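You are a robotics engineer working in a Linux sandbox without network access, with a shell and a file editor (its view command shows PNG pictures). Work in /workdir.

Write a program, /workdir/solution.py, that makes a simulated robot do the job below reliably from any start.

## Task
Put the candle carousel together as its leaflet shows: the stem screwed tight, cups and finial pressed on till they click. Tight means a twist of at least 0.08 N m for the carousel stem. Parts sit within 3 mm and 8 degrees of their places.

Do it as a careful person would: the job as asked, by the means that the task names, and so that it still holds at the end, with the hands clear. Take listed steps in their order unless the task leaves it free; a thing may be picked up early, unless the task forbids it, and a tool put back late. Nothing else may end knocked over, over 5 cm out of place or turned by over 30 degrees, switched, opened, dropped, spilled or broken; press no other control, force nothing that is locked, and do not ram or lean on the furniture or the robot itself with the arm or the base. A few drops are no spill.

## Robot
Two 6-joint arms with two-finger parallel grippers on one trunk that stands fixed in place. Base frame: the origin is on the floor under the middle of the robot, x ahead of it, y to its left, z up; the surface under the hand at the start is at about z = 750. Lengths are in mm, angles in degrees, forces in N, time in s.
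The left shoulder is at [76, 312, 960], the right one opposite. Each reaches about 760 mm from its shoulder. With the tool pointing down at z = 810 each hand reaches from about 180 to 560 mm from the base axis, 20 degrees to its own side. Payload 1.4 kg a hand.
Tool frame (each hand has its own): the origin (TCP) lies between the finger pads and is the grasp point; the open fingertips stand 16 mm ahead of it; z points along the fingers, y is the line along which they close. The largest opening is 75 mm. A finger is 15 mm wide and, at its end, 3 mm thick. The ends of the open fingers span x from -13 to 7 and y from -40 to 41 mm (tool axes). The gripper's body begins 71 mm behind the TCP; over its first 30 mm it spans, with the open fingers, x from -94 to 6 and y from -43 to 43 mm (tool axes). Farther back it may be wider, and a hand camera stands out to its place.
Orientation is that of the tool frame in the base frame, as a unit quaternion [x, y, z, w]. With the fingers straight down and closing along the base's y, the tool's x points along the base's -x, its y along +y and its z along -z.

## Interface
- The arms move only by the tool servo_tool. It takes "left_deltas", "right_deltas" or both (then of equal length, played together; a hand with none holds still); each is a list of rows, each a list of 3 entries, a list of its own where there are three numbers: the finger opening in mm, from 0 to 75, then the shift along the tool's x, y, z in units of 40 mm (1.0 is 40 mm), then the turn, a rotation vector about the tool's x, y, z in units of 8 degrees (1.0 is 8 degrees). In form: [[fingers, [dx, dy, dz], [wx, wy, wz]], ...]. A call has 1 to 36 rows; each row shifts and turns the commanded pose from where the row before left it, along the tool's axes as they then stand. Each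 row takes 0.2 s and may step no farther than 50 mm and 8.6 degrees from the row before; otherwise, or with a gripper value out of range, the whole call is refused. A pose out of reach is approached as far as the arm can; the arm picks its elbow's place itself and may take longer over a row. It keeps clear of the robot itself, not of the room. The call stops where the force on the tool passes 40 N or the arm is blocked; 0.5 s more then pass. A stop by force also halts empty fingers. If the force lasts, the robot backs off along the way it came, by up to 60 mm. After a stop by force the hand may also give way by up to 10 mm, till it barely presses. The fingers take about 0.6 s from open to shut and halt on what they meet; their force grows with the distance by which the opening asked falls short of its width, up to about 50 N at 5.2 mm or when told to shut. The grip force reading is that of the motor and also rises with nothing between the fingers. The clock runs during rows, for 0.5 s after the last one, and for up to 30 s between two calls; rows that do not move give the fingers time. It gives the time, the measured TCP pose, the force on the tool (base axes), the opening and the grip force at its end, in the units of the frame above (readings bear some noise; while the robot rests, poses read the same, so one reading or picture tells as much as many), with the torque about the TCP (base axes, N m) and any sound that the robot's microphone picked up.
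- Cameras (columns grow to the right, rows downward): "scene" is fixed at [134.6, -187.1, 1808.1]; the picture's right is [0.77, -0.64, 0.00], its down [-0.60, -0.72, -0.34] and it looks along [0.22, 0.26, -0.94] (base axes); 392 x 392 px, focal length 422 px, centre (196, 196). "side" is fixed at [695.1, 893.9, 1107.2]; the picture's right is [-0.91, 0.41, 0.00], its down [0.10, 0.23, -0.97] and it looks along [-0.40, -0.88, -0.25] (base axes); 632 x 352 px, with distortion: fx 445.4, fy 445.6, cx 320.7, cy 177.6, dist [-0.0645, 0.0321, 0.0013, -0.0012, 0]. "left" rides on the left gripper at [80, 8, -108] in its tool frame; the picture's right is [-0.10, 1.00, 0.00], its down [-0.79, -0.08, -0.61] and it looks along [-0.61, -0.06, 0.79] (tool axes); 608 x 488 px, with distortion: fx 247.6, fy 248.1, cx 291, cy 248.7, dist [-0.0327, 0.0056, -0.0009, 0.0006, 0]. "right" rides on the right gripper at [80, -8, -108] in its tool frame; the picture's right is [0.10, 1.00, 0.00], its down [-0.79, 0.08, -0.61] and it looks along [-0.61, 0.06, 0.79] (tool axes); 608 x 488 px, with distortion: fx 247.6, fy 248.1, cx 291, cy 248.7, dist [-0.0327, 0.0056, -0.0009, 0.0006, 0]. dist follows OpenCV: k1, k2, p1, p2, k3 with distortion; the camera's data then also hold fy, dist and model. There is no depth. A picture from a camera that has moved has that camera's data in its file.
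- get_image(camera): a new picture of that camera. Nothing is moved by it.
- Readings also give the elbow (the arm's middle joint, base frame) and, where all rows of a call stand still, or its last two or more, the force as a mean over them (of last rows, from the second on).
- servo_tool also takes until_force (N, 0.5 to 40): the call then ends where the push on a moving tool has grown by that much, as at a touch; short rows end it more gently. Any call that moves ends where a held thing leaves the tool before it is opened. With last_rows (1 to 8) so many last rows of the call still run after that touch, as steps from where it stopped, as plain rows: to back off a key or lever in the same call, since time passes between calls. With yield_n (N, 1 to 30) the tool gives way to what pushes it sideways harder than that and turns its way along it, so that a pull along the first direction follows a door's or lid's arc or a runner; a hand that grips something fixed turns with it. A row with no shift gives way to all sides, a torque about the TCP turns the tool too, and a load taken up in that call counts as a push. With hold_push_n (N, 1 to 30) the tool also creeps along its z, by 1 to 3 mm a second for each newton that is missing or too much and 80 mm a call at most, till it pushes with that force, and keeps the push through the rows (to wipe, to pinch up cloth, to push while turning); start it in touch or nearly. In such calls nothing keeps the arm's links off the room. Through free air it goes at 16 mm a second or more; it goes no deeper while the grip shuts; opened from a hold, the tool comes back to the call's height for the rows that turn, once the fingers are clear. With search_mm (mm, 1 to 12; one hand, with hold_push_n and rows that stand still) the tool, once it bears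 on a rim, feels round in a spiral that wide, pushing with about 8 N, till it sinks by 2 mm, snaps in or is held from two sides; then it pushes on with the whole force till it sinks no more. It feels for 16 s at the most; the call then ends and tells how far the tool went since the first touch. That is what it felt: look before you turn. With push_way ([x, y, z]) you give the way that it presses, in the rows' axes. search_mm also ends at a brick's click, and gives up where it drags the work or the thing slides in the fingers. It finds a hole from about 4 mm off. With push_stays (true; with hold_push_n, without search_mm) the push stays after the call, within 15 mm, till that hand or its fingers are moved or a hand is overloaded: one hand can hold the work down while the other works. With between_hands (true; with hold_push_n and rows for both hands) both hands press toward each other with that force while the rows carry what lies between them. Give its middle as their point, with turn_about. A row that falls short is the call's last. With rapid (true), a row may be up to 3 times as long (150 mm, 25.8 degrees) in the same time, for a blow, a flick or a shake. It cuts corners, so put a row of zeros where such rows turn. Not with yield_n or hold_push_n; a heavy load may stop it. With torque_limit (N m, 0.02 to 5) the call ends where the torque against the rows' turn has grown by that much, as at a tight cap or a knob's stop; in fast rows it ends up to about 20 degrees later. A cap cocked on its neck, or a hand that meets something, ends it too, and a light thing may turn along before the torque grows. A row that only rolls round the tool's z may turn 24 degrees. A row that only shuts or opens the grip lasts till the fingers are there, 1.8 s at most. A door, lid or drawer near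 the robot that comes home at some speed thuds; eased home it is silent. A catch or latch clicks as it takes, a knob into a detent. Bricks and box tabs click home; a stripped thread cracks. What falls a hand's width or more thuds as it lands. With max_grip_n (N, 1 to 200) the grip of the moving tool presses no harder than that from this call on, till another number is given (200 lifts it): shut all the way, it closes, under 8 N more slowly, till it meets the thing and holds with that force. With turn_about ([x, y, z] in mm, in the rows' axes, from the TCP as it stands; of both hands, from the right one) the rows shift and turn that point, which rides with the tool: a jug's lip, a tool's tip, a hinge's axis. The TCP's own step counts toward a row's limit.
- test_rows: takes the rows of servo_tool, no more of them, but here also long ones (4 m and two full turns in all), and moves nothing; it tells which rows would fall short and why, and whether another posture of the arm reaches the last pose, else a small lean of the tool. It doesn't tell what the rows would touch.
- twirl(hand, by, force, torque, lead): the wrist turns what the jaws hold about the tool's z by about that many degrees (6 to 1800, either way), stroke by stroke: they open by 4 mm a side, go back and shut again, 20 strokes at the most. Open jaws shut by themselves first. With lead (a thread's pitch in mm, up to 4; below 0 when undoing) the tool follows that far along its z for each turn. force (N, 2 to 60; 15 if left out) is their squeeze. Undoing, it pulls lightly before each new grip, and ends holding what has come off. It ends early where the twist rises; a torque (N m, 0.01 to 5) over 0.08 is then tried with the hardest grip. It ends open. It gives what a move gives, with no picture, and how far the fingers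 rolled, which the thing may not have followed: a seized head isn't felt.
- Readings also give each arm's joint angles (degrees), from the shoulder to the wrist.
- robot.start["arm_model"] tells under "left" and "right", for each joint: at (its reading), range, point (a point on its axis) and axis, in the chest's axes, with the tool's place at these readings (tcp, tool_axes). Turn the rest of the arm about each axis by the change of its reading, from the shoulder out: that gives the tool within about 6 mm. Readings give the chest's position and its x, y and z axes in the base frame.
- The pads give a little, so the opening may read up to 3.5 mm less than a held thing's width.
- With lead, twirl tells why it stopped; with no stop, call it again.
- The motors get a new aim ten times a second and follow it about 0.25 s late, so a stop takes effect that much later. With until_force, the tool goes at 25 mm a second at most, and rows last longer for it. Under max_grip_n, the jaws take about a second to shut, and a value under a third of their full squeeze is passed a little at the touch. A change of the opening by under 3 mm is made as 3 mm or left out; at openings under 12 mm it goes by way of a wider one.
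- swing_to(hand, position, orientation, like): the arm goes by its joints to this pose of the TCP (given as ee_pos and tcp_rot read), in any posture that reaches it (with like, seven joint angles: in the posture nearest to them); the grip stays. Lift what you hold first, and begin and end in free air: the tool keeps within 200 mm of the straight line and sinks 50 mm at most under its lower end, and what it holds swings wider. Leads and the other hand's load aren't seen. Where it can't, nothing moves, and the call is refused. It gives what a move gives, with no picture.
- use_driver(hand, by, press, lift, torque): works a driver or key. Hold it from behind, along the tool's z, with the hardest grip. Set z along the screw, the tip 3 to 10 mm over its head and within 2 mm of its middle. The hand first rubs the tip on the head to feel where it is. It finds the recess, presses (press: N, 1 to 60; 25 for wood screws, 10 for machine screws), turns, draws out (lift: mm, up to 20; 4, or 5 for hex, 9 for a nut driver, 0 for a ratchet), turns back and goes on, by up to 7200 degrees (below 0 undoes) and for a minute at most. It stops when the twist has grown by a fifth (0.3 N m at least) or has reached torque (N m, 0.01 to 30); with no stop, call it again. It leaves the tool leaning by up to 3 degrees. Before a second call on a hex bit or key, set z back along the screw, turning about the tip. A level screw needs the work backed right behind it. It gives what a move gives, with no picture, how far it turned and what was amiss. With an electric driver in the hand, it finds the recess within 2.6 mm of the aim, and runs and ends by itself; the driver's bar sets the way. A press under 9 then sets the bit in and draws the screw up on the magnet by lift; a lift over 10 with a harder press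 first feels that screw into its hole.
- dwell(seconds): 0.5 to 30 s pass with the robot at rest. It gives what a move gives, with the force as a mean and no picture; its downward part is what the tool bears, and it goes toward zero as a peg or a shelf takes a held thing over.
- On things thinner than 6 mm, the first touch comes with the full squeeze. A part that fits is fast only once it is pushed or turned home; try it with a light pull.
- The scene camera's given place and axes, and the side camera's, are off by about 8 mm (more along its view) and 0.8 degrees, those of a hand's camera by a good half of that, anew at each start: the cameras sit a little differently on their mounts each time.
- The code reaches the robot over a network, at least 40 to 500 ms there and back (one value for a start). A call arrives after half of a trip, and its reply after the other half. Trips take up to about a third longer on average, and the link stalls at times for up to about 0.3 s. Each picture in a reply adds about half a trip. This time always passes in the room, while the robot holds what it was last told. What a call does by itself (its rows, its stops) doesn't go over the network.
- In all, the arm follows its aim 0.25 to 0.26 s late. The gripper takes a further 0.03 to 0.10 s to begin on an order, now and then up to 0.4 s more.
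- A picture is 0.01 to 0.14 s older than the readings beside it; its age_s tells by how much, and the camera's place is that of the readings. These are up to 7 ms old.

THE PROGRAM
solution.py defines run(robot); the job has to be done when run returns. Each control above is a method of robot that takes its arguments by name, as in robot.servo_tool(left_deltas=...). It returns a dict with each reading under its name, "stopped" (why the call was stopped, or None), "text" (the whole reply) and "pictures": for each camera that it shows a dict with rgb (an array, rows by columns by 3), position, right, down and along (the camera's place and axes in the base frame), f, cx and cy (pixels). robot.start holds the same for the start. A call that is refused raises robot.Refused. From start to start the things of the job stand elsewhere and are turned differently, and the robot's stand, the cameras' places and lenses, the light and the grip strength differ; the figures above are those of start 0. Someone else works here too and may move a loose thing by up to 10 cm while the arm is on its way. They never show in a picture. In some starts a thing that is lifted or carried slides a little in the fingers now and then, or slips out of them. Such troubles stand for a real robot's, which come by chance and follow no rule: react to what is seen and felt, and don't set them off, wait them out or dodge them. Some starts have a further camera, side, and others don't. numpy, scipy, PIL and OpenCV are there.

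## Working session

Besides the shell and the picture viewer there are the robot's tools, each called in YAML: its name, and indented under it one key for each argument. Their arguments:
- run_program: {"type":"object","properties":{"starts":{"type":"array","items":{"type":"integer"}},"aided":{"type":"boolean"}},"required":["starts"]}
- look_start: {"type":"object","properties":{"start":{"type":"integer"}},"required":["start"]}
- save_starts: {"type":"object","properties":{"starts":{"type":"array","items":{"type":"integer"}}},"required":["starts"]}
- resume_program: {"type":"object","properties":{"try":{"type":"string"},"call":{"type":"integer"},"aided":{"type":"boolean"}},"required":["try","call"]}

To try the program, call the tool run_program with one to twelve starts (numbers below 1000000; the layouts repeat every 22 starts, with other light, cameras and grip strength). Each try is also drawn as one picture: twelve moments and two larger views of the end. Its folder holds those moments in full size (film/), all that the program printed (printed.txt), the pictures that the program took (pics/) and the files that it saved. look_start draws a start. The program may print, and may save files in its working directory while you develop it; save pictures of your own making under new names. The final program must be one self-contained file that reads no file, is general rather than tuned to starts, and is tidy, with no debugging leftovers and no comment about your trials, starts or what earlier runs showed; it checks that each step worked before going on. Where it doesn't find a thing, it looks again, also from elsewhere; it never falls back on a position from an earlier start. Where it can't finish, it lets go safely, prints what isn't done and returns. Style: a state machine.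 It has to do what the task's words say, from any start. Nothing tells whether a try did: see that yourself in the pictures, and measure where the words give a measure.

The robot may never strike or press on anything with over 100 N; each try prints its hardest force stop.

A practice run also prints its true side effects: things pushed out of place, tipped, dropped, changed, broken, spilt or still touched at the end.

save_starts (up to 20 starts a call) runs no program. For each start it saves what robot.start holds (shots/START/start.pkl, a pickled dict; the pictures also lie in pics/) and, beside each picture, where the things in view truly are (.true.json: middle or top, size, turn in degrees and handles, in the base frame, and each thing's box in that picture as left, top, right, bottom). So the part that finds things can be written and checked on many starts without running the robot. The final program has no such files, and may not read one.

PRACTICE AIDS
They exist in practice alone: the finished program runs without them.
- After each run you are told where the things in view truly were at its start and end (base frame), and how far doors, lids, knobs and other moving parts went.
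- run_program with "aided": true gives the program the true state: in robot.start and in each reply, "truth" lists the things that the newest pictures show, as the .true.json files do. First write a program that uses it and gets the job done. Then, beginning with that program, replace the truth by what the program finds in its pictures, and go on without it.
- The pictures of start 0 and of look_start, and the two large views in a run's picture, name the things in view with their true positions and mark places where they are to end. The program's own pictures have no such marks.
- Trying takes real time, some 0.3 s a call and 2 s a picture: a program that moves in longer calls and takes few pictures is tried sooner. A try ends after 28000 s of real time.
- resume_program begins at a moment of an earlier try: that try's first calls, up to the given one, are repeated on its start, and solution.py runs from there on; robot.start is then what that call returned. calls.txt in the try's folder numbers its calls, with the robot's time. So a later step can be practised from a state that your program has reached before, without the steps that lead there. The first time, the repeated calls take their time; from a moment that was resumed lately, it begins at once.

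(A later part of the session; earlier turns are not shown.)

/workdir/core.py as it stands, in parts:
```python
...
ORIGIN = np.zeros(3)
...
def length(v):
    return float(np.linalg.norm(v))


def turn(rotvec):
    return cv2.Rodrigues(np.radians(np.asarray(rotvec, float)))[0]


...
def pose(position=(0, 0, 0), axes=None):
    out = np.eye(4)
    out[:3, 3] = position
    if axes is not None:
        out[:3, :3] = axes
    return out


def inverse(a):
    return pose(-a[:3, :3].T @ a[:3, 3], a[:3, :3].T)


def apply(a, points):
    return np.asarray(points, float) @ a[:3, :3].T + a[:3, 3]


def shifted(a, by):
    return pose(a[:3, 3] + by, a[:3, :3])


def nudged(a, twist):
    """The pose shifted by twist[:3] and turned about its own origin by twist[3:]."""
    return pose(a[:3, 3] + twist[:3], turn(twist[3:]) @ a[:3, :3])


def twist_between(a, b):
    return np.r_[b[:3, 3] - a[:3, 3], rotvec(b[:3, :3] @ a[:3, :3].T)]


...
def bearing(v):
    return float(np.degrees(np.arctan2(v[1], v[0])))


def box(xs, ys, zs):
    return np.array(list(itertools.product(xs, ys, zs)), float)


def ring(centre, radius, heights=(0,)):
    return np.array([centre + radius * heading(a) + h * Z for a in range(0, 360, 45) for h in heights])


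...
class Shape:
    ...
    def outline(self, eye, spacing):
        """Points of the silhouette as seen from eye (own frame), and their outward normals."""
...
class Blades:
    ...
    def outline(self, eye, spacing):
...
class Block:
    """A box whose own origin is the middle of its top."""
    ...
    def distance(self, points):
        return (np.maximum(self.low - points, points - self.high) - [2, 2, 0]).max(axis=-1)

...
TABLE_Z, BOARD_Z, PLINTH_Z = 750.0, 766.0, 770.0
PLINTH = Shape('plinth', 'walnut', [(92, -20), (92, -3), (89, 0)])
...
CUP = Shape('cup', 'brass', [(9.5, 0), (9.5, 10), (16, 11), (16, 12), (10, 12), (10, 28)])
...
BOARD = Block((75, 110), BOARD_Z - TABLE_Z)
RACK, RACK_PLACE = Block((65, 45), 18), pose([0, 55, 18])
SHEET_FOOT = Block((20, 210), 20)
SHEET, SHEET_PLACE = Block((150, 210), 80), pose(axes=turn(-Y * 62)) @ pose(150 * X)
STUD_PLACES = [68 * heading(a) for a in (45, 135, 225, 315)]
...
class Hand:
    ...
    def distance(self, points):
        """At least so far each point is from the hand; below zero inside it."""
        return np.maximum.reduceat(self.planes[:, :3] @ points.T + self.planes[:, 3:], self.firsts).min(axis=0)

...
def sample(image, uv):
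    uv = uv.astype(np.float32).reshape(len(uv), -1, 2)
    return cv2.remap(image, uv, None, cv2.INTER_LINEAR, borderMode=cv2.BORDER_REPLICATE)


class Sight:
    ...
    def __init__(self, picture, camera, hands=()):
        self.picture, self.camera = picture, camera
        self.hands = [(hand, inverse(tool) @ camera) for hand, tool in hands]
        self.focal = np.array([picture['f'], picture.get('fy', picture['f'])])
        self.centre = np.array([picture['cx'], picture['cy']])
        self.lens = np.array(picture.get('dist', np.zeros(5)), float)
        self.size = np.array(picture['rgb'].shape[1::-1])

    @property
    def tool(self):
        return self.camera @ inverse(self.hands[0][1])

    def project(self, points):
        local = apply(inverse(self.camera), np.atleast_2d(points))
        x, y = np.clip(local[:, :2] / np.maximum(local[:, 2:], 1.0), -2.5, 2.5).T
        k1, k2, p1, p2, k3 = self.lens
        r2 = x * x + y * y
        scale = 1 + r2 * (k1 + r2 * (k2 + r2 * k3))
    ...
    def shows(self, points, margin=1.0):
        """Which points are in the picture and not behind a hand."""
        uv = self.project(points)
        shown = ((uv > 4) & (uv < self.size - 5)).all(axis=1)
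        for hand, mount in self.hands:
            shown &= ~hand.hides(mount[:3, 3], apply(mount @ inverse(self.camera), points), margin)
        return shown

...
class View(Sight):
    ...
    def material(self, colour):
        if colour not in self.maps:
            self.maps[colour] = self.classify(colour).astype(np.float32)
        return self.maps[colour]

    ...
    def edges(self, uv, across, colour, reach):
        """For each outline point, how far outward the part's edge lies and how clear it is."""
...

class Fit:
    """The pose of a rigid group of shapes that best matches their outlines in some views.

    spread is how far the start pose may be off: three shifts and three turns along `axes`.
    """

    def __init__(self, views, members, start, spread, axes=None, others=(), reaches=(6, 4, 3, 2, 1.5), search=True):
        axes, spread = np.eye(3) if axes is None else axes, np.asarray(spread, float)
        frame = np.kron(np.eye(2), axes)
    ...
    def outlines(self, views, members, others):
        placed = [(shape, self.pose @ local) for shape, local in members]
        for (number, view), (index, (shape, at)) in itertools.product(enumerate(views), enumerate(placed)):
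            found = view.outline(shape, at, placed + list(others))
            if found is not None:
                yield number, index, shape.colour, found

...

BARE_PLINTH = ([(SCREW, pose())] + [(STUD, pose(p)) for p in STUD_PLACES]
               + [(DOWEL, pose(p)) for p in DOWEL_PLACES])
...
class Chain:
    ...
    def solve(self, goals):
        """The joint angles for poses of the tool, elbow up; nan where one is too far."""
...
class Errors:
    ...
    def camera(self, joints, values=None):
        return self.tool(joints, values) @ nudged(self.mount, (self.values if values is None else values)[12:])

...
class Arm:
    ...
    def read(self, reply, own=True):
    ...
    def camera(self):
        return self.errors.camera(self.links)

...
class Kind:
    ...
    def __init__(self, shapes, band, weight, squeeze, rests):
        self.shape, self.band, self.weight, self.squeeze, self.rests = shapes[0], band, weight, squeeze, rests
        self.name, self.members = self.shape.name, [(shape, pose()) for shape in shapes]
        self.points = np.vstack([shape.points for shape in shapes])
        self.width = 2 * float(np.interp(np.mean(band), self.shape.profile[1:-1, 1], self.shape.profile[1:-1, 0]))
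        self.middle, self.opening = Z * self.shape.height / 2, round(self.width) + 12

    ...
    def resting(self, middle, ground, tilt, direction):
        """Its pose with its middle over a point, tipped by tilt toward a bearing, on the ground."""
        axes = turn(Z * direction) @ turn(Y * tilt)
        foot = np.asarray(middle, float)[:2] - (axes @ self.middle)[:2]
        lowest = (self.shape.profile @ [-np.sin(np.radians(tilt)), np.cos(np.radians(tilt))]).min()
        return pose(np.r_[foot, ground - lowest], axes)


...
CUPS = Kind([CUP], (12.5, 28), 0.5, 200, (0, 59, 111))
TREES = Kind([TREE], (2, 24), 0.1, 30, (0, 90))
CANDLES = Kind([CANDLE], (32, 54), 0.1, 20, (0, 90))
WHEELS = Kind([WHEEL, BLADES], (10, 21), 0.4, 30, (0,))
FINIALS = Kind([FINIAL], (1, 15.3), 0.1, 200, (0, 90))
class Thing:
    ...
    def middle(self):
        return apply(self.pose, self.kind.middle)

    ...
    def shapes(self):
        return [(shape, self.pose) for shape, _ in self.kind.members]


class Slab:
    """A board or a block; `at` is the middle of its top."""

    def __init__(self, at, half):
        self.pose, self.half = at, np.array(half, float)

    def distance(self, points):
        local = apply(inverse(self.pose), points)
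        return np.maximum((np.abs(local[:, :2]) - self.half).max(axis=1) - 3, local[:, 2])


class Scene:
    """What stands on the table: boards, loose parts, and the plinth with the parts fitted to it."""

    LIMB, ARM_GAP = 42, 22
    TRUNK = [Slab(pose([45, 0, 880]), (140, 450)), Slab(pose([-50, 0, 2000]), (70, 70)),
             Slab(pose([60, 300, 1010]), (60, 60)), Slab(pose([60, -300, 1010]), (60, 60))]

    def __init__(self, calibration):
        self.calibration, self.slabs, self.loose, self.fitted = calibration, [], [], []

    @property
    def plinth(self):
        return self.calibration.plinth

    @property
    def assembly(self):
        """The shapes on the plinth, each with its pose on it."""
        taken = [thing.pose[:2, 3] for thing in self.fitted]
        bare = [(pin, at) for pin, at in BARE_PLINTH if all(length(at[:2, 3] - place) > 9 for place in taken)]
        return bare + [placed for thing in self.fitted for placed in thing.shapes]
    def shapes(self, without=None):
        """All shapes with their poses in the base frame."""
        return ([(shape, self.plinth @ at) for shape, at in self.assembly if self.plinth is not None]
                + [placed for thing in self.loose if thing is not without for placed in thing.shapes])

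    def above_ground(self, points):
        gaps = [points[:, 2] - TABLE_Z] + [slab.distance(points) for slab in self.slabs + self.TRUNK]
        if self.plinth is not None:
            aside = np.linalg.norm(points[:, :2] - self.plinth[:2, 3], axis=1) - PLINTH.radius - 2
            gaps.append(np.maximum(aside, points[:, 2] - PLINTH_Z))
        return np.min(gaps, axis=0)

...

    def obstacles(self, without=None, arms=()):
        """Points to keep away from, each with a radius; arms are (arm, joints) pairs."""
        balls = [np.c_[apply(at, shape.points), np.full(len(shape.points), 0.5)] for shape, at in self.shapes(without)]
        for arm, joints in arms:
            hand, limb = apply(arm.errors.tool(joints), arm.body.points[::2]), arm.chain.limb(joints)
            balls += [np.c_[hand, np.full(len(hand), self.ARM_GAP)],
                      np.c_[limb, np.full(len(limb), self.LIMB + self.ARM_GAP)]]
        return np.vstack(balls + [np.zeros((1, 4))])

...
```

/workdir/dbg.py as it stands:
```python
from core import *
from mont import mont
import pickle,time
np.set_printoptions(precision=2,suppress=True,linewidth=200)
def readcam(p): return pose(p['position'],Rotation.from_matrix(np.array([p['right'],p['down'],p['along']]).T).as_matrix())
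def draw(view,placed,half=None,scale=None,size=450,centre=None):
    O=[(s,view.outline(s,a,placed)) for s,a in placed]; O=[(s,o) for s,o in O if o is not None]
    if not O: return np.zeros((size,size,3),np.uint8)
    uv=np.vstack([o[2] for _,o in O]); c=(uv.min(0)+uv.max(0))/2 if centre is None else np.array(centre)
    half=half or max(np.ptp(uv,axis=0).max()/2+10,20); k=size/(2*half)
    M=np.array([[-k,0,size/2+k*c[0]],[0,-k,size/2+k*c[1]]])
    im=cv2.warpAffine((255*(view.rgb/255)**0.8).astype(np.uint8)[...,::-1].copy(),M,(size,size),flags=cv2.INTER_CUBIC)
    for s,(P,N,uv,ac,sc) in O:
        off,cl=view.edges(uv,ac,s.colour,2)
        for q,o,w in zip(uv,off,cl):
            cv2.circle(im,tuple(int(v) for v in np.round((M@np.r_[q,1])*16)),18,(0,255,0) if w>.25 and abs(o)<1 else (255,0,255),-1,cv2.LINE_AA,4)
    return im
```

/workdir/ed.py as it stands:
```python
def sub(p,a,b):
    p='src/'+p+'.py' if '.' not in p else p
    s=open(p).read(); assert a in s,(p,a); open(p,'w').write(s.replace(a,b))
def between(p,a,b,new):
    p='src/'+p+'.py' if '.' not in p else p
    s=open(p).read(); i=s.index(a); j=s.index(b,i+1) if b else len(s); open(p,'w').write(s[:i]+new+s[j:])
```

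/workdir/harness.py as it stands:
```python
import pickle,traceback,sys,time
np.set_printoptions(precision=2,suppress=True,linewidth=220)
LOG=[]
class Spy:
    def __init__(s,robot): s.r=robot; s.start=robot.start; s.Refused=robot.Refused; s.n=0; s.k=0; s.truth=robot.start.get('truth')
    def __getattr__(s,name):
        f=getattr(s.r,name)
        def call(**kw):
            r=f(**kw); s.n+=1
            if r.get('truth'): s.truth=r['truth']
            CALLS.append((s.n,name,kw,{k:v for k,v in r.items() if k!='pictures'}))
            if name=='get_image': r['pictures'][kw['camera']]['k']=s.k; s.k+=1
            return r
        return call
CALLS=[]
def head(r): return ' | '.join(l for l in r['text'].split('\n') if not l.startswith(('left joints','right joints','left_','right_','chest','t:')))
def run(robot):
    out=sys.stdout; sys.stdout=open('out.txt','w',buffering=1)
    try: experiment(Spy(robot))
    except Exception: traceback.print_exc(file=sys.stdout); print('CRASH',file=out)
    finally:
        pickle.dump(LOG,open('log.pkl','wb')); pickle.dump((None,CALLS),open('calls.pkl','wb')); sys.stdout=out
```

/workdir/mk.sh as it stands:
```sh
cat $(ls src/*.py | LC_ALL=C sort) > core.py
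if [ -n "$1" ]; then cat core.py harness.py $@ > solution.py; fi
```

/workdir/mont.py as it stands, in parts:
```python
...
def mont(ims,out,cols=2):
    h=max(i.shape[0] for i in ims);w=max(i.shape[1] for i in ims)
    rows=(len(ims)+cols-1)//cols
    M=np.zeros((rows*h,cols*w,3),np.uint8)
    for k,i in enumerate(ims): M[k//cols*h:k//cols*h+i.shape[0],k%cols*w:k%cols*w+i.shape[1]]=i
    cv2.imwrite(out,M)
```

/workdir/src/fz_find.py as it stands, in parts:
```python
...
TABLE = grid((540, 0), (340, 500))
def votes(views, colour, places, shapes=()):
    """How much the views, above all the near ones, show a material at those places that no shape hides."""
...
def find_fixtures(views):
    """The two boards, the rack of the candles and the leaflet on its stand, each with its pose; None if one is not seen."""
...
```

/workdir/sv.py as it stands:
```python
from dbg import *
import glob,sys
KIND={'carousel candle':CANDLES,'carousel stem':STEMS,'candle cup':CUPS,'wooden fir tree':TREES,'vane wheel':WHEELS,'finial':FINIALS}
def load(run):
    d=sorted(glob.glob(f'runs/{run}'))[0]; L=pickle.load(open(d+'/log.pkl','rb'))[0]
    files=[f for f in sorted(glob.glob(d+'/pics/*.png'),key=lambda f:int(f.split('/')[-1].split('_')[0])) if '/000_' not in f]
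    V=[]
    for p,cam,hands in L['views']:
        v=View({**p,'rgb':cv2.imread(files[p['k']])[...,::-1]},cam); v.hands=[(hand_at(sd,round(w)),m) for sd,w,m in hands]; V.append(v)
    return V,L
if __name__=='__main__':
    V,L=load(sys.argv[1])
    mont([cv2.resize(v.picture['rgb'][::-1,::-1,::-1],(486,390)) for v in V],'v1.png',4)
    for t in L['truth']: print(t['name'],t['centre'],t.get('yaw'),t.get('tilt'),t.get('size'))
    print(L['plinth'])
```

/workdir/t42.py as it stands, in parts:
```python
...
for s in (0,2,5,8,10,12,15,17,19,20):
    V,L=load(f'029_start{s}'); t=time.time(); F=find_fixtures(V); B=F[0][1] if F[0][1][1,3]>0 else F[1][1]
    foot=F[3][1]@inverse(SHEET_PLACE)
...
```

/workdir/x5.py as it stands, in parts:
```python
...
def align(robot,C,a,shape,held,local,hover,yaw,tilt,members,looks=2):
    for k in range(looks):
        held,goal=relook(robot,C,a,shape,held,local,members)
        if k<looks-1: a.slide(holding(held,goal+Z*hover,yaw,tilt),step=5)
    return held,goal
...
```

View /workdir/v1.png

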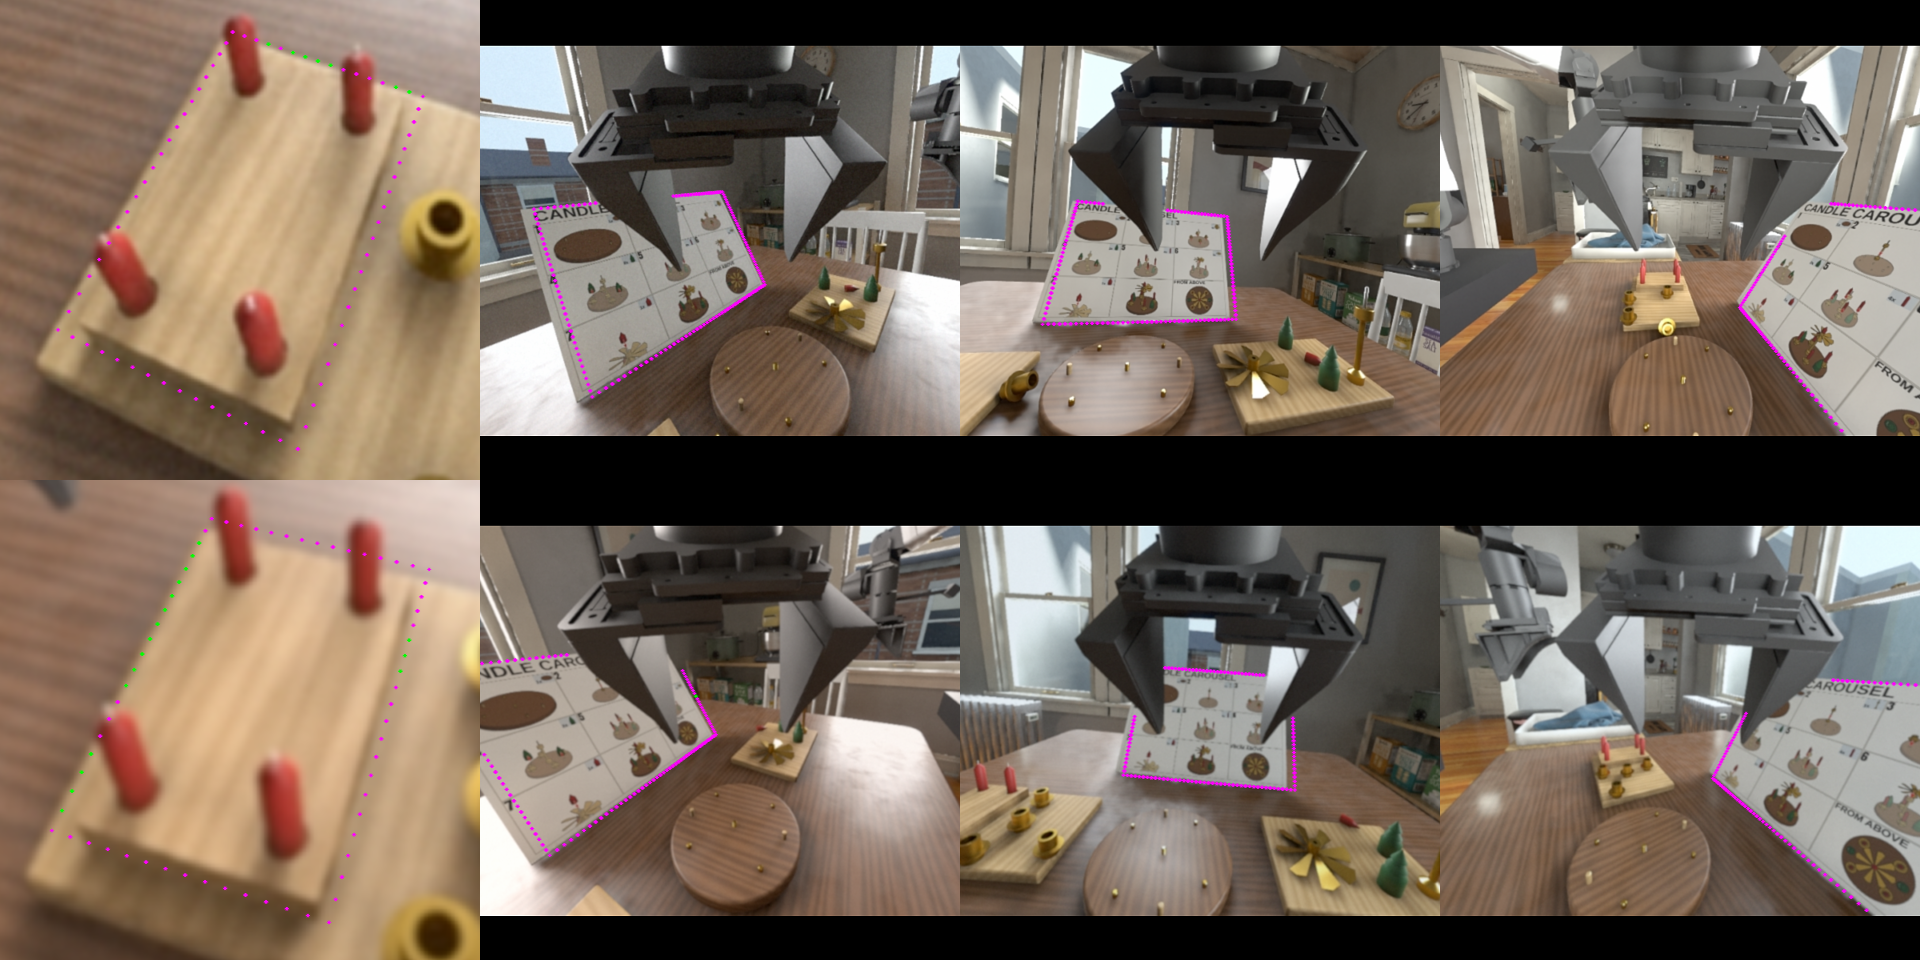

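```bash
cd /workdir; python - <<'E'
from ed import *
sub('b_shapes','Block((65, 45), 18)','Block((60, 40), 18)')
sub('b_shapes','Block((150, 210), 80)','Block((150, 250), 60)')
between('f_scene','class Slab:','    @property\n    def plinth','''class Scene:
    """What stands on the table: fixtures, loose parts, and the plinth with the parts fitted to it."""

    LIMB, ARM_GAP = 42, 22
    TRUNK = [(Block((140, 450), 200), pose([45, 0, 880])), (Block((70, 70), 1200), pose([-50, 0, 2000])),
             (Block((60, 60), 200), pose([60, 300, 1010])), (Block((60, 60), 200), pose([60, -300, 1010]))]
    UNSEEN = [(Block((400, 600), 200), pose([700, 0, 915]))]

    def __init__(self, calibration):
        self.calibration, self.fixtures, self.loose, self.fitted = calibration, self.UNSEEN, [], []

''')
between('f_scene','    def above_ground','    def obstacles','''    def screens(self, without=None):
        """All that may hide something."""
        return self.shapes(without) + self.fixtures + [(PLINTH, shifted(self.plinth, -Z))]

    def beside_plinth(self, points):
        return np.linalg.norm(points[..., :2] - self.plinth[:2, 3], axis=-1) - PLINTH.radius - 2

    def above_ground(self, points):
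        gaps = [block.distance(apply(inverse(at), points)) for block, at in self.fixtures + self.TRUNK]
        if self.plinth is not None:
            gaps.append(np.maximum(self.beside_plinth(points), points[:, 2] - PLINTH_Z))
        return np.min(gaps + [points[:, 2] - TABLE_Z], axis=0)

    def ground(self, places, margin=0):
        """The height of the table, or of what lies on it within a margin, at each place."""
        heights = np.where(self.beside_plinth(places) < margin, PLINTH_Z, TABLE_Z)
        for block, at in self.fixtures:
            if block is not SHEET:
                aside = (np.abs(apply(inverse(at), places)) - block.high)[..., :2].max(axis=-1)
                heights = np.maximum(heights, at[2, 3] * (aside < margin))
        return heights

''')
s=open('src/fz_find.py').read()
s+='''

class Finder:
    """Looks for loose parts in some views; the parts that the scene already has are left aside."""

    def __init__(self, scene, views, places=TABLE):
        self.scene, self.views, self.places = scene, views, places

    def floor(self, kind, tilt, places, margin=0):
        ground = self.scene.ground(places, margin)
        return np.minimum(ground, np.where(ground > PLINTH_Z + 5, BOARD_Z, np.inf)) if kind is CANDLES and not tilt else ground

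    def leads(self, kind, tilt, others):
        """The few places with most of the kind's material where a part at this rest would have it."""
        height = kind.resting(ORIGIN, 0, tilt, 0)[2] @ np.r_[Z * (kind.middle[2] if tilt else np.mean(kind.band)), 1]
        places = self.places + (self.floor(kind, tilt, self.places) + height)[..., None] * Z
        shares = votes(self.views, kind.shape.colour, places, others)
        shares = cv2.GaussianBlur(shares, (0, 0), kind.reach / 9)
        peaks = np.flatnonzero((shares >= cv2.dilate(shares, np.ones((7, 7)))) & (shares > 0.06))
        return places.reshape(-1, 3)[sorted(peaks, key=lambda i: -shares.flat[i])[:5]]

    def nearest(self, place):
        """The views that show a place best."""
        views = [view for view in self.views if view.shows(ring(place, 15)).mean() > 0.5]
        return sorted(views, key=lambda view: length(view.camera[:3, 3] - place))[:4]

    def find(self, kind):
        """The clearest part of this kind as a Fit, or None."""
        others, guesses = self.scene.screens(), []
        for tilt in kind.rests:
            for place in self.leads(kind, tilt, others):
                views = self.nearest(place)
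                near = [(shape, at) for shape, at in others if length(at[:3, 3] - place) < shape.size + 120]
                turns = range(0, 360, 20) if tilt else range(0, 45, 9) if kind is WHEELS else [0]
                for ground, turned in itertools.product({float(self.floor(kind, tilt, place, m)) for m in (-9, 9)}, turns):
                    at = kind.resting(place, ground, tilt, turned)
                    score, shift = match_colour(views, kind.members, at, near, np.diag([4.0, 4, 0]))
                    guesses.append((score, shifted(at, shift), views, near))
        guesses.sort(key=lambda guess: -guess[0])
        fits = [kind.fit(views, at, near) for _, at, views, near in guesses[:4]]
        return max(fits, key=lambda fit: fit.merit, default=None)
'''
open('src/fz_find.py','w').write(s)
between('c_vision','class Fit:','BARE_PLINTH','''def outlines(views, members, at, others):
    """What each view shows of the outline of each member of a group of shapes at some pose."""
    placed = [(shape, at @ local) for shape, local in members]
    for view, (index, (shape, shape_at)) in itertools.product(views, enumerate(placed)):
        found = view.outline(shape, shape_at, placed + list(others))
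        if found is not None:
            yield view, index, shape.colour, found


def match_colour(views, members, at, others, spreads):
    """The score and the shift, within three spreads, that has most of each material just inside its outline."""
    counts = np.clip(np.linalg.norm(spreads, axis=0) * 1.5, 0, 14).astype(int)
    steps = box(*(np.arange(-n, n + 1) * 3 / max(n, 1) for n in counts))
    steps = steps[np.linalg.norm(steps, axis=1) < 3.1]
    shifts, scores, total = steps @ spreads.T, np.zeros(len(steps)), 20
    for view, _, colour, (points, _, uv, across, _) in outlines(views, members, at, others):
        if colour != 'steel':
            moved = uv + np.tensordot(shifts, np.stack([view.project(points + axis) - uv for axis in (X, Y, Z)]), 1)
            scores += (sample(view.material(colour), moved - 1.7 * across)
                       - sample(view.material(colour), moved + 1.7 * across)).sum(axis=1)
            total += len(uv)
    best = np.argmax(scores / total - 0.008 * (steps ** 2).sum(axis=1))
    return scores[best] / total, shifts[best]


class Fit:
    """The pose of a rigid group of shapes that best matches their outlines in some views.

    spread is how far the start pose may be off: three shifts and three turns along `axes`.
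    """

    def __init__(self, views, members, start, spread, axes=None, others=(), reaches=(6, 4, 3, 2, 1.5), search=True):
        axes, spread = np.eye(3) if axes is None else axes, np.asarray(spread, float)
        frame = np.kron(np.eye(2), axes)
        prior = frame @ np.diag(spread ** -2) @ frame.T
        self.pose = shifted(start, match_colour(views, members, start, others, axes * spread[:3])[1]) if search else start
        for reach in reaches:
            rows, offsets, clear = self.measure(views, members, others, reach)
            drift, step = twist_between(start, self.pose), np.zeros(6)
            for _ in range(4):
                weights = clear / (1 + ((offsets - rows @ step) / (0.3 * reach)) ** 2) / (0.5 * reach) ** 2
                self.seen = rows.T @ (rows * weights[:, None])
                step = np.linalg.solve(self.seen + prior, rows.T @ (weights * offsets) - prior @ drift)
            self.pose = nudged(self.pose, step)
        self.hits = (clear > 0.25) & (np.abs(offsets - rows @ step) < 1.0)
        self.match = float(self.hits.mean()) if len(clear) else 0.0
        self.colour = match_colour(views, members, self.pose, others, np.zeros((3, 3)))[0]
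        self.merit = (self.match + self.colour) / 2

    def measure(self, views, members, others, reach):
        rows, offsets, clear, owners = [np.zeros((0, 6))], [[]], [[]], []
        for view, index, colour, (points, normals, uv, across, scale) in outlines(views, members, self.pose, others):
            arm = np.radians(np.cross(points - self.pose[:3, 3], normals))
            rows.append(np.c_[normals, arm] * scale[:, None])
            offset, clearness = view.edges(uv, across, colour, reach)
            offsets.append(offset)
            clear.append(clearness)
            owners += [index] * len(uv)
        self.owner = np.array(owners, int)
        return np.vstack(rows), np.concatenate(offsets), np.concatenate(clear)


''')
sub('f_scene','''        self.middle, self.opening =''','''        self.reach = max(shape.radius for shape in shapes)
        self.middle, self.opening =''')
sub('f_scene','''

STEMS = ''','''
    def fit(self, views, at, others, shift=4.0, search=False):
        """Fits a part that rests near a pose."""
        lying, axes = at[2, 2] < 0.9, turn(Z * bearing(at[:3, 2]))
        turns = [0.01, 6 if len(self.rests) > 2 else 1, 12] if lying else [0.3, 0.3, 8 if self.reach > 30 else 0.01]
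        return Fit(views, self.members, at, [shift, shift, 1.5, *turns], axes, others, search=search)


STEMS = ''')
E
sh mk.sh; cat > t43.py <<'E'
from sv import *
def detect(V,L):
    class C: plinth=L['plinth']
    S=Scene(C); S.fixtures=find_fixtures(V); F=Finder(S,V); out=[]
    for K,n in ((STEMS,1),(WHEELS,1),(TREES,2),(CANDLES,4),(CUPS,4),(FINIALS,1)):
        for i in range(n+1):
            f=F.find(K)
            if i==n: out.append((K,None,f)); break
            if f: S.loose.append(Thing(K,f.pose)); out.append((K,S.loose[-1],f))
            else: out.append((K,None,None))
    return S,out
if __name__=='__main__':
  for s in sys.argv[1:]:
    V,L=load(f'029_start{s}'); t0=time.time(); S,out=detect(V,L); o=[]
    sh=np.median([min((th.middle-t['centre'] for t in L['truth'] if KIND.get(t['name']) is K),key=length) for K,th,f in out if th],0)
    for K,th,f in out:
        if th is None: o.append('(%s)'%(f and '%.2f'%f.merit)); continue
        t=min((t for t in L['truth'] if KIND.get(t['name']) is K),key=lambda t:length(th.middle-t['centre']))
        o.append('%s %.2f/%.2f d%d%s'%(K.name[:2],f.match,f.colour,length((th.middle-t['centre']-sh)[:2]),' T%d/%d'%(th.tilt,t['tilt']) if t['tilt'] or th.tilt>9 else ''))
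    print(s,sh.round(),' '.join(o),round(time.time()-t0),flush=True)
    pickle.dump(([(t.kind.name,t.pose) for t in S.loose],[a for _,a in S.fixtures],S.plinth),open(f'det{s}.pkl','wb'))
E
export OMP_NUM_THREADS=1 OPENBLAS_NUM_THREADS=1; (python t43.py 0 5 & python t43.py 12 20; wait)
```

```text
12 [-2.  6. -1.] st 0.72/0.57 d8 (0.19) va 0.69/0.56 d5 (0.63) tr 0.25/0.27 d16 T90/90 tr 0.72/0.64 d7 T90/90 (0.68) ca 0.47/0.47 d2 ca 0.47/0.47 d2 ca 0.48/0.47 d2 ca 0.48/0.47 d2 (0.47) cu 0.37/0.35 d0 cu 0.41/0.30 d1 T113/0 cu 0.39/0.29 d0 cu 0.40/0.30 d0 (0.35) fi 0.87/0.61 d7 T90/90 (0.72) 86
0 [10.  5. -1.] st 0.48/0.42 d7 (0.16) va 0.44/0.35 d2 (0.40) tr 0.50/0.42 d5 tr 0.50/0.42 d5 (0.46) ca 0.84/0.78 d0 ca 0.83/0.79 d1 ca 0.83/0.79 d1 ca 0.83/0.79 d1 (0.81) cu 0.86/0.73 d0 cu 0.86/0.73 d0 cu 0.87/0.73 d0 cu 0.87/0.73 d0 (0.80) fi 0.56/0.45 d4 T90/90 (0.39) 87
20 [ 7. -3. -2.] st 0.81/0.61 d3 (0.20) va 0.63/0.51 d3 (0.57) tr 0.71/0.62 d4 tr 0.71/0.62 d4 (0.67) ca 0.94/0.80 d1 ca 0.94/0.80 d1 ca 0.94/0.80 d1 ca 0.94/0.80 d1 (0.87) cu 0.83/0.58 d0 cu 0.82/0.59 d0 cu 0.82/0.59 d0 cu 0.82/0.59 d0 (0.70) fi 0.64/0.48 d2 T90/90 (0.57) 75
5 [ 4. -6. -2.] st 0.83/0.66 d9 (0.74) va 0.68/0.53 d6 (0.61) tr 0.90/0.75 d8 tr 0.90/0.75 d8 (0.82) ca 0.94/0.75 d1 ca 0.95/0.72 d1 ca 0.95/0.72 d1 ca 0.95/0.72 d1 (0.83) cu 0.74/0.62 d1 cu 0.67/0.63 d1 cu 0.70/0.60 d1 cu 0.71/0.60 d1 (0.65) fi 0.87/0.69 d8 T89/90 (0.40) 79
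```

```bash
cd /workdir; python - <<'E'
from ed import *
between('fz_find','class Finder',None,'''def align(view, fixtures):
    """Moves a view's camera to where it agrees with the board that it shows best."""
    boards = [at for block, at in fixtures if block is BOARD and view.shows(ring(at[:3, 3], 70)).mean() > 0.6]
    for at in sorted(boards, key=lambda at: length(at[:3, 3] - view.camera[:3, 3]))[:1]:
        fit = Fit([view], [(BOARD, pose())], at, [5, 5, 3, 0.6, 0.6, 1], others=fixtures[2:3])
        if fit.match > 0.5:
            view.camera = at @ inverse(fit.pose) @ view.camera


class Finder:
    """Looks for loose parts in some views; the parts that the scene already has are left aside."""

    def __init__(self, scene, views, places=TABLE):
        self.scene, self.views, self.places = scene, views, places

    def floor(self, kind, tilt, places, margin=0):
        """What a part would rest on; upright candles stand deep in their rack."""
        ground = self.scene.ground(places, margin)
        return np.where((ground > PLINTH_Z + 5) & (kind is CANDLES and not tilt), BOARD_Z, ground)

    def leads(self, kind, tilt, count):
        """The places with most of the kind's material where a part at this rest would have it."""
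        height = kind.resting(ORIGIN, 0, tilt, 0)[2] @ np.r_[kind.middle if tilt else Z * np.mean(kind.band), 1]
        places = self.places + (self.floor(kind, tilt, self.places) + height)[..., None] * Z
        shares = cv2.GaussianBlur(votes(self.views, kind.shape.colour, places, self.scene.screens()), (0, 0), kind.reach / 9)
        peaks = np.flatnonzero((shares >= cv2.dilate(shares, np.ones((7, 7)))) & (shares > 0.06))
        return places.reshape(-1, 3)[sorted(peaks, key=lambda i: -shares.flat[i])[:count]]

    def identify(self, kind, tilt, place):
        """The best fit of a part at one of its rests near a place."""
        views = [view for view in self.views if view.shows(ring(place, 15)).mean() > 0.5]
        views = sorted(views, key=lambda view: length(view.camera[:3, 3] - place))[:4]
        near = [(shape, at) for shape, at in self.scene.screens() if length(at[:3, 3] - place) < shape.size + 90]
        turns, guesses = range(0, 360, 24) if tilt else range(0, 45, 9) if kind is WHEELS else [0], []
        for ground, turned in itertools.product({float(self.floor(kind, tilt, place, m)) for m in (-9, 9)}, turns):
            at = kind.resting(place, ground, tilt, turned)
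            score, shift = match_colour(views, kind.members, at, near, np.diag([4.0, 4, 0]))
            guesses.append((score, shifted(at, shift)))
        guesses.sort(key=lambda guess: -guess[0])
        return max((kind.fit(views, at, near) for _, at in guesses[:2]), key=lambda fit: fit.merit)

    def find(self, kind, count, least=0.45):
        """Adds up to so many parts of a kind to the scene, the clearest first, and returns them."""
        fits = [self.identify(kind, tilt, place) for tilt in kind.rests for place in self.leads(kind, tilt, count + 2)]
        found = []
        for fit in sorted(fits, key=lambda fit: -fit.merit):
            thing = Thing(kind, fit.pose)
            if len(found) < count and fit.merit > least and self.scene.has_room(thing):
                thing.fit = fit
                found.append(thing)
                self.scene.loose.append(thing)
        return found
''')
sub('f_scene','''    def obstacles(''','''    def has_room(self, thing):
        """Whether the thing keeps out of the other parts."""
        others = self.loose + [Thing(other.kind, self.plinth @ other.pose) for other in self.fitted]
        return all(cdist(thing.axis, other.axis).min() > (thing.kind.girth + other.kind.girth) for other in others)

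    def obstacles(''')
sub('f_scene','''    @property
    def tilt(self):''','''    @property
    def axis(self):
        return apply(self.pose, np.outer(np.linspace(0.3, 1.7, 6), self.kind.middle))

    @property
    def tilt(self):''')
sub('f_scene','''        self.reach = max(shape.radius for shape in shapes)
''','''        self.reach = max(shape.radius for shape in shapes)
        self.girth = 0.65 * self.reach
''')
E
sh mk.sh; cat > t43.py <<'E'
from sv import *
def detect(V,L):
    class C: plinth=L['plinth']
    S=Scene(C); S.fixtures=find_fixtures(V)
    for v in V: align(v,S.fixtures)
    F=Finder(S,V); out=[]
    for K,n in ((STEMS,1),(WHEELS,1),(TREES,2),(CANDLES,4),(CUPS,4),(FINIALS,1)):
        T=F.find(K,n+1,0.1)
        for t in T[n:]: S.loose.remove(t)
        out+=[(K,t,t.fit) for t in T[:n]]+[(K,None,t.fit) for t in T[n:]]+[(K,None,None)]*(n-len(T))
    return S,out
if __name__=='__main__':
  for s in sys.argv[1:]:
    V,L=load(f'029_start{s}' if '_' not in s else s); t0=time.time(); S,out=detect(V,L); o=[]
    sh=np.median([min((th.middle-t['centre'] for t in L['truth'] if KIND.get(t['name']) is K),key=length) for K,th,f in out if th],0)
    for K,th,f in out:
        if th is None: o.append('(%s)'%(f and '%.2f'%f.merit)); continue
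        t=min((t for t in L['truth'] if KIND.get(t['name']) is K),key=lambda t:length(th.middle-t['centre']))
        o.append('%s %.2f d%d%s'%(K.name[:2],f.merit,length((th.middle-t['centre']-sh)[:2]),' T%d/%d'%(th.tilt,t['tilt']) if t['tilt'] or th.tilt>9 else ''))
    print(s,' '.join(o),round(time.time()-t0),flush=True)
    pickle.dump(([(t.kind.name,t.pose) for t in S.loose],[a for _,a in S.fixtures],S.plinth),open(f'det{s}.pkl','wb'))
E
export OMP_NUM_THREADS=1 OPENBLAS_NUM_THREADS=1; (python t43.py 0 5 2 8 10 & python t43.py 12 20 15 17 19; wait)
```

```text
12 st 0.63 d3 (0.23) va 0.60 d1 tr 0.69 d3 T89/90 tr 0.21 d12 T90/90 ca 0.52 d6 ca 0.39 d7 ca 0.36 d6 ca 0.36 d9 (0.32) cu 0.39 d5 cu 0.33 d5 T121/56 cu 0.30 d9 T111/0 cu 0.27 d4 T52/0 fi 0.68 d3 T90/90 (0.21) 31
0 st 0.65 d8 (0.18) va 0.42 d5 tr 0.75 d7 tr 0.70 d8 T89/90 ca 0.85 d1 ca 0.85 d1 ca 0.85 d2 ca 0.79 d1 (0.23) cu 0.81 d0 cu 0.75 d1 cu 0.73 d1 cu 0.58 d1 fi 0.60 d9 T90/90 32
20 st 0.74 d2 (0.21) va 0.48 d3 tr 0.70 d2 tr 0.64 d2 (0.14) ca 0.81 d1 ca 0.81 d1 ca 0.72 d5 ca 0.63 d0 (0.26) cu 0.49 d1 T59/0 cu 0.46 d0 cu 0.43 d0 T57/0 cu 0.33 d1 T66/71 fi 0.54 d1 T90/90 28
5 st 0.68 d7 (0.22) va 0.59 d4 tr 0.83 d5 tr 0.78 d6 (0.21) ca 0.87 d6 ca 0.87 d3 ca 0.83 d3 ca 0.83 d5 (0.24) cu 0.85 d0 cu 0.83 d2 cu 0.76 d3 cu 0.31 d0 T64/68 fi 0.82 d5 T90/90 29
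15 st 0.70 d17 (0.21) va 0.55 d12 tr 0.79 d16 tr 0.62 d16 T89/90 (0.20) ca 0.84 d4 ca 0.83 d6 ca 0.80 d5 ca 0.79 d3 (0.40) cu 0.79 d3 cu 0.65 d2 cu 0.64 d1 cu 0.60 d0 T114/0 fi 0.58 d14 T89/90 28
2 st 0.61 d6 (0.19) va 0.56 d3 tr 0.80 d6 tr 0.79 d5 (0.28) ca 0.75 d1 ca 0.73 d1 ca 0.69 d0 ca 0.58 d1 (0.20) cu 0.72 d1 cu 0.71 d0 cu 0.45 d3 T46/0 cu 0.32 d5 T110/56 (0.11) fi 0.70 d5 T90/90 28
17 st 0.77 d1 (0.21) va 0.58 d1 tr 0.84 d1 tr 0.82 d2 (0.27) ca 0.87 d1 ca 0.81 d1 ca 0.81 d2 ca 0.80 d0 (0.33) cu 0.75 d0 cu 0.65 d1 cu 0.62 d1 T118/0 cu 0.59 d1 T113/112 fi 0.68 d3 T90/90 28
8 st 0.67 d4 (0.16) va 0.57 d2 tr 0.76 d3 tr 0.74 d3 ca 0.83 d1 ca 0.77 d1 ca 0.76 d1 ca 0.67 d1 (0.29) cu 0.78 d0 cu 0.75 d0 cu 0.75 d1 cu 0.63 d0 fi 0.70 d2 T89/90 29
19 st 0.69 d8 (0.22) va 0.53 d6 tr 0.76 d8 tr 0.73 d7 (0.40) ca 0.85 d1 ca 0.85 d1 ca 0.81 d0 ca 0.81 d0 (0.33) cu 0.74 d1 cu 0.73 d1 cu 0.68 d0 cu 0.65 d0 (0.11) fi 0.76 d7 T89/90 28
10 st 0.72 d3 (0.19) va 0.53 d2 tr 0.79 d2 T89/90 tr 0.77 d2 T89/90 ca 0.84 d0 ca 0.79 d0 ca 0.74 d0 ca 0.72 d0 (0.27) cu 0.72 d0 cu 0.70 d0 cu 0.69 d2 cu 0.65 d2 fi 0.62 d3 28
```

```bash
cd /workdir; cat > t44.py <<'E'
from sv import *
ims=[]
for s,idx in (a.split(':') for a in sys.argv[1:]):
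    V,L=load(f'029_start{s}'); D,F,P=pickle.load(open(f'det{s}.pkl','rb')); F=list(zip([BOARD,BOARD,RACK,SHEET],F))
    for v in V: align(v,F)
    for i in idx.split(','):
        at=[a for n,a in D if n=='cup'][int(i)]; c=at[:3,3]
        for v in sorted([v for v in V if v.shows(ring(c,15)).mean()>.5],key=lambda v:length(v.camera[:3,3]-c))[:4]: ims.append(draw(v,[(CUP,at)],size=220,half=26))
mont(ims,'v1.png',8)
E
python t44.py 20:0,1,2,3 2:2,3 15:3 17:2,3 5:3
```

```text
(no output)
```

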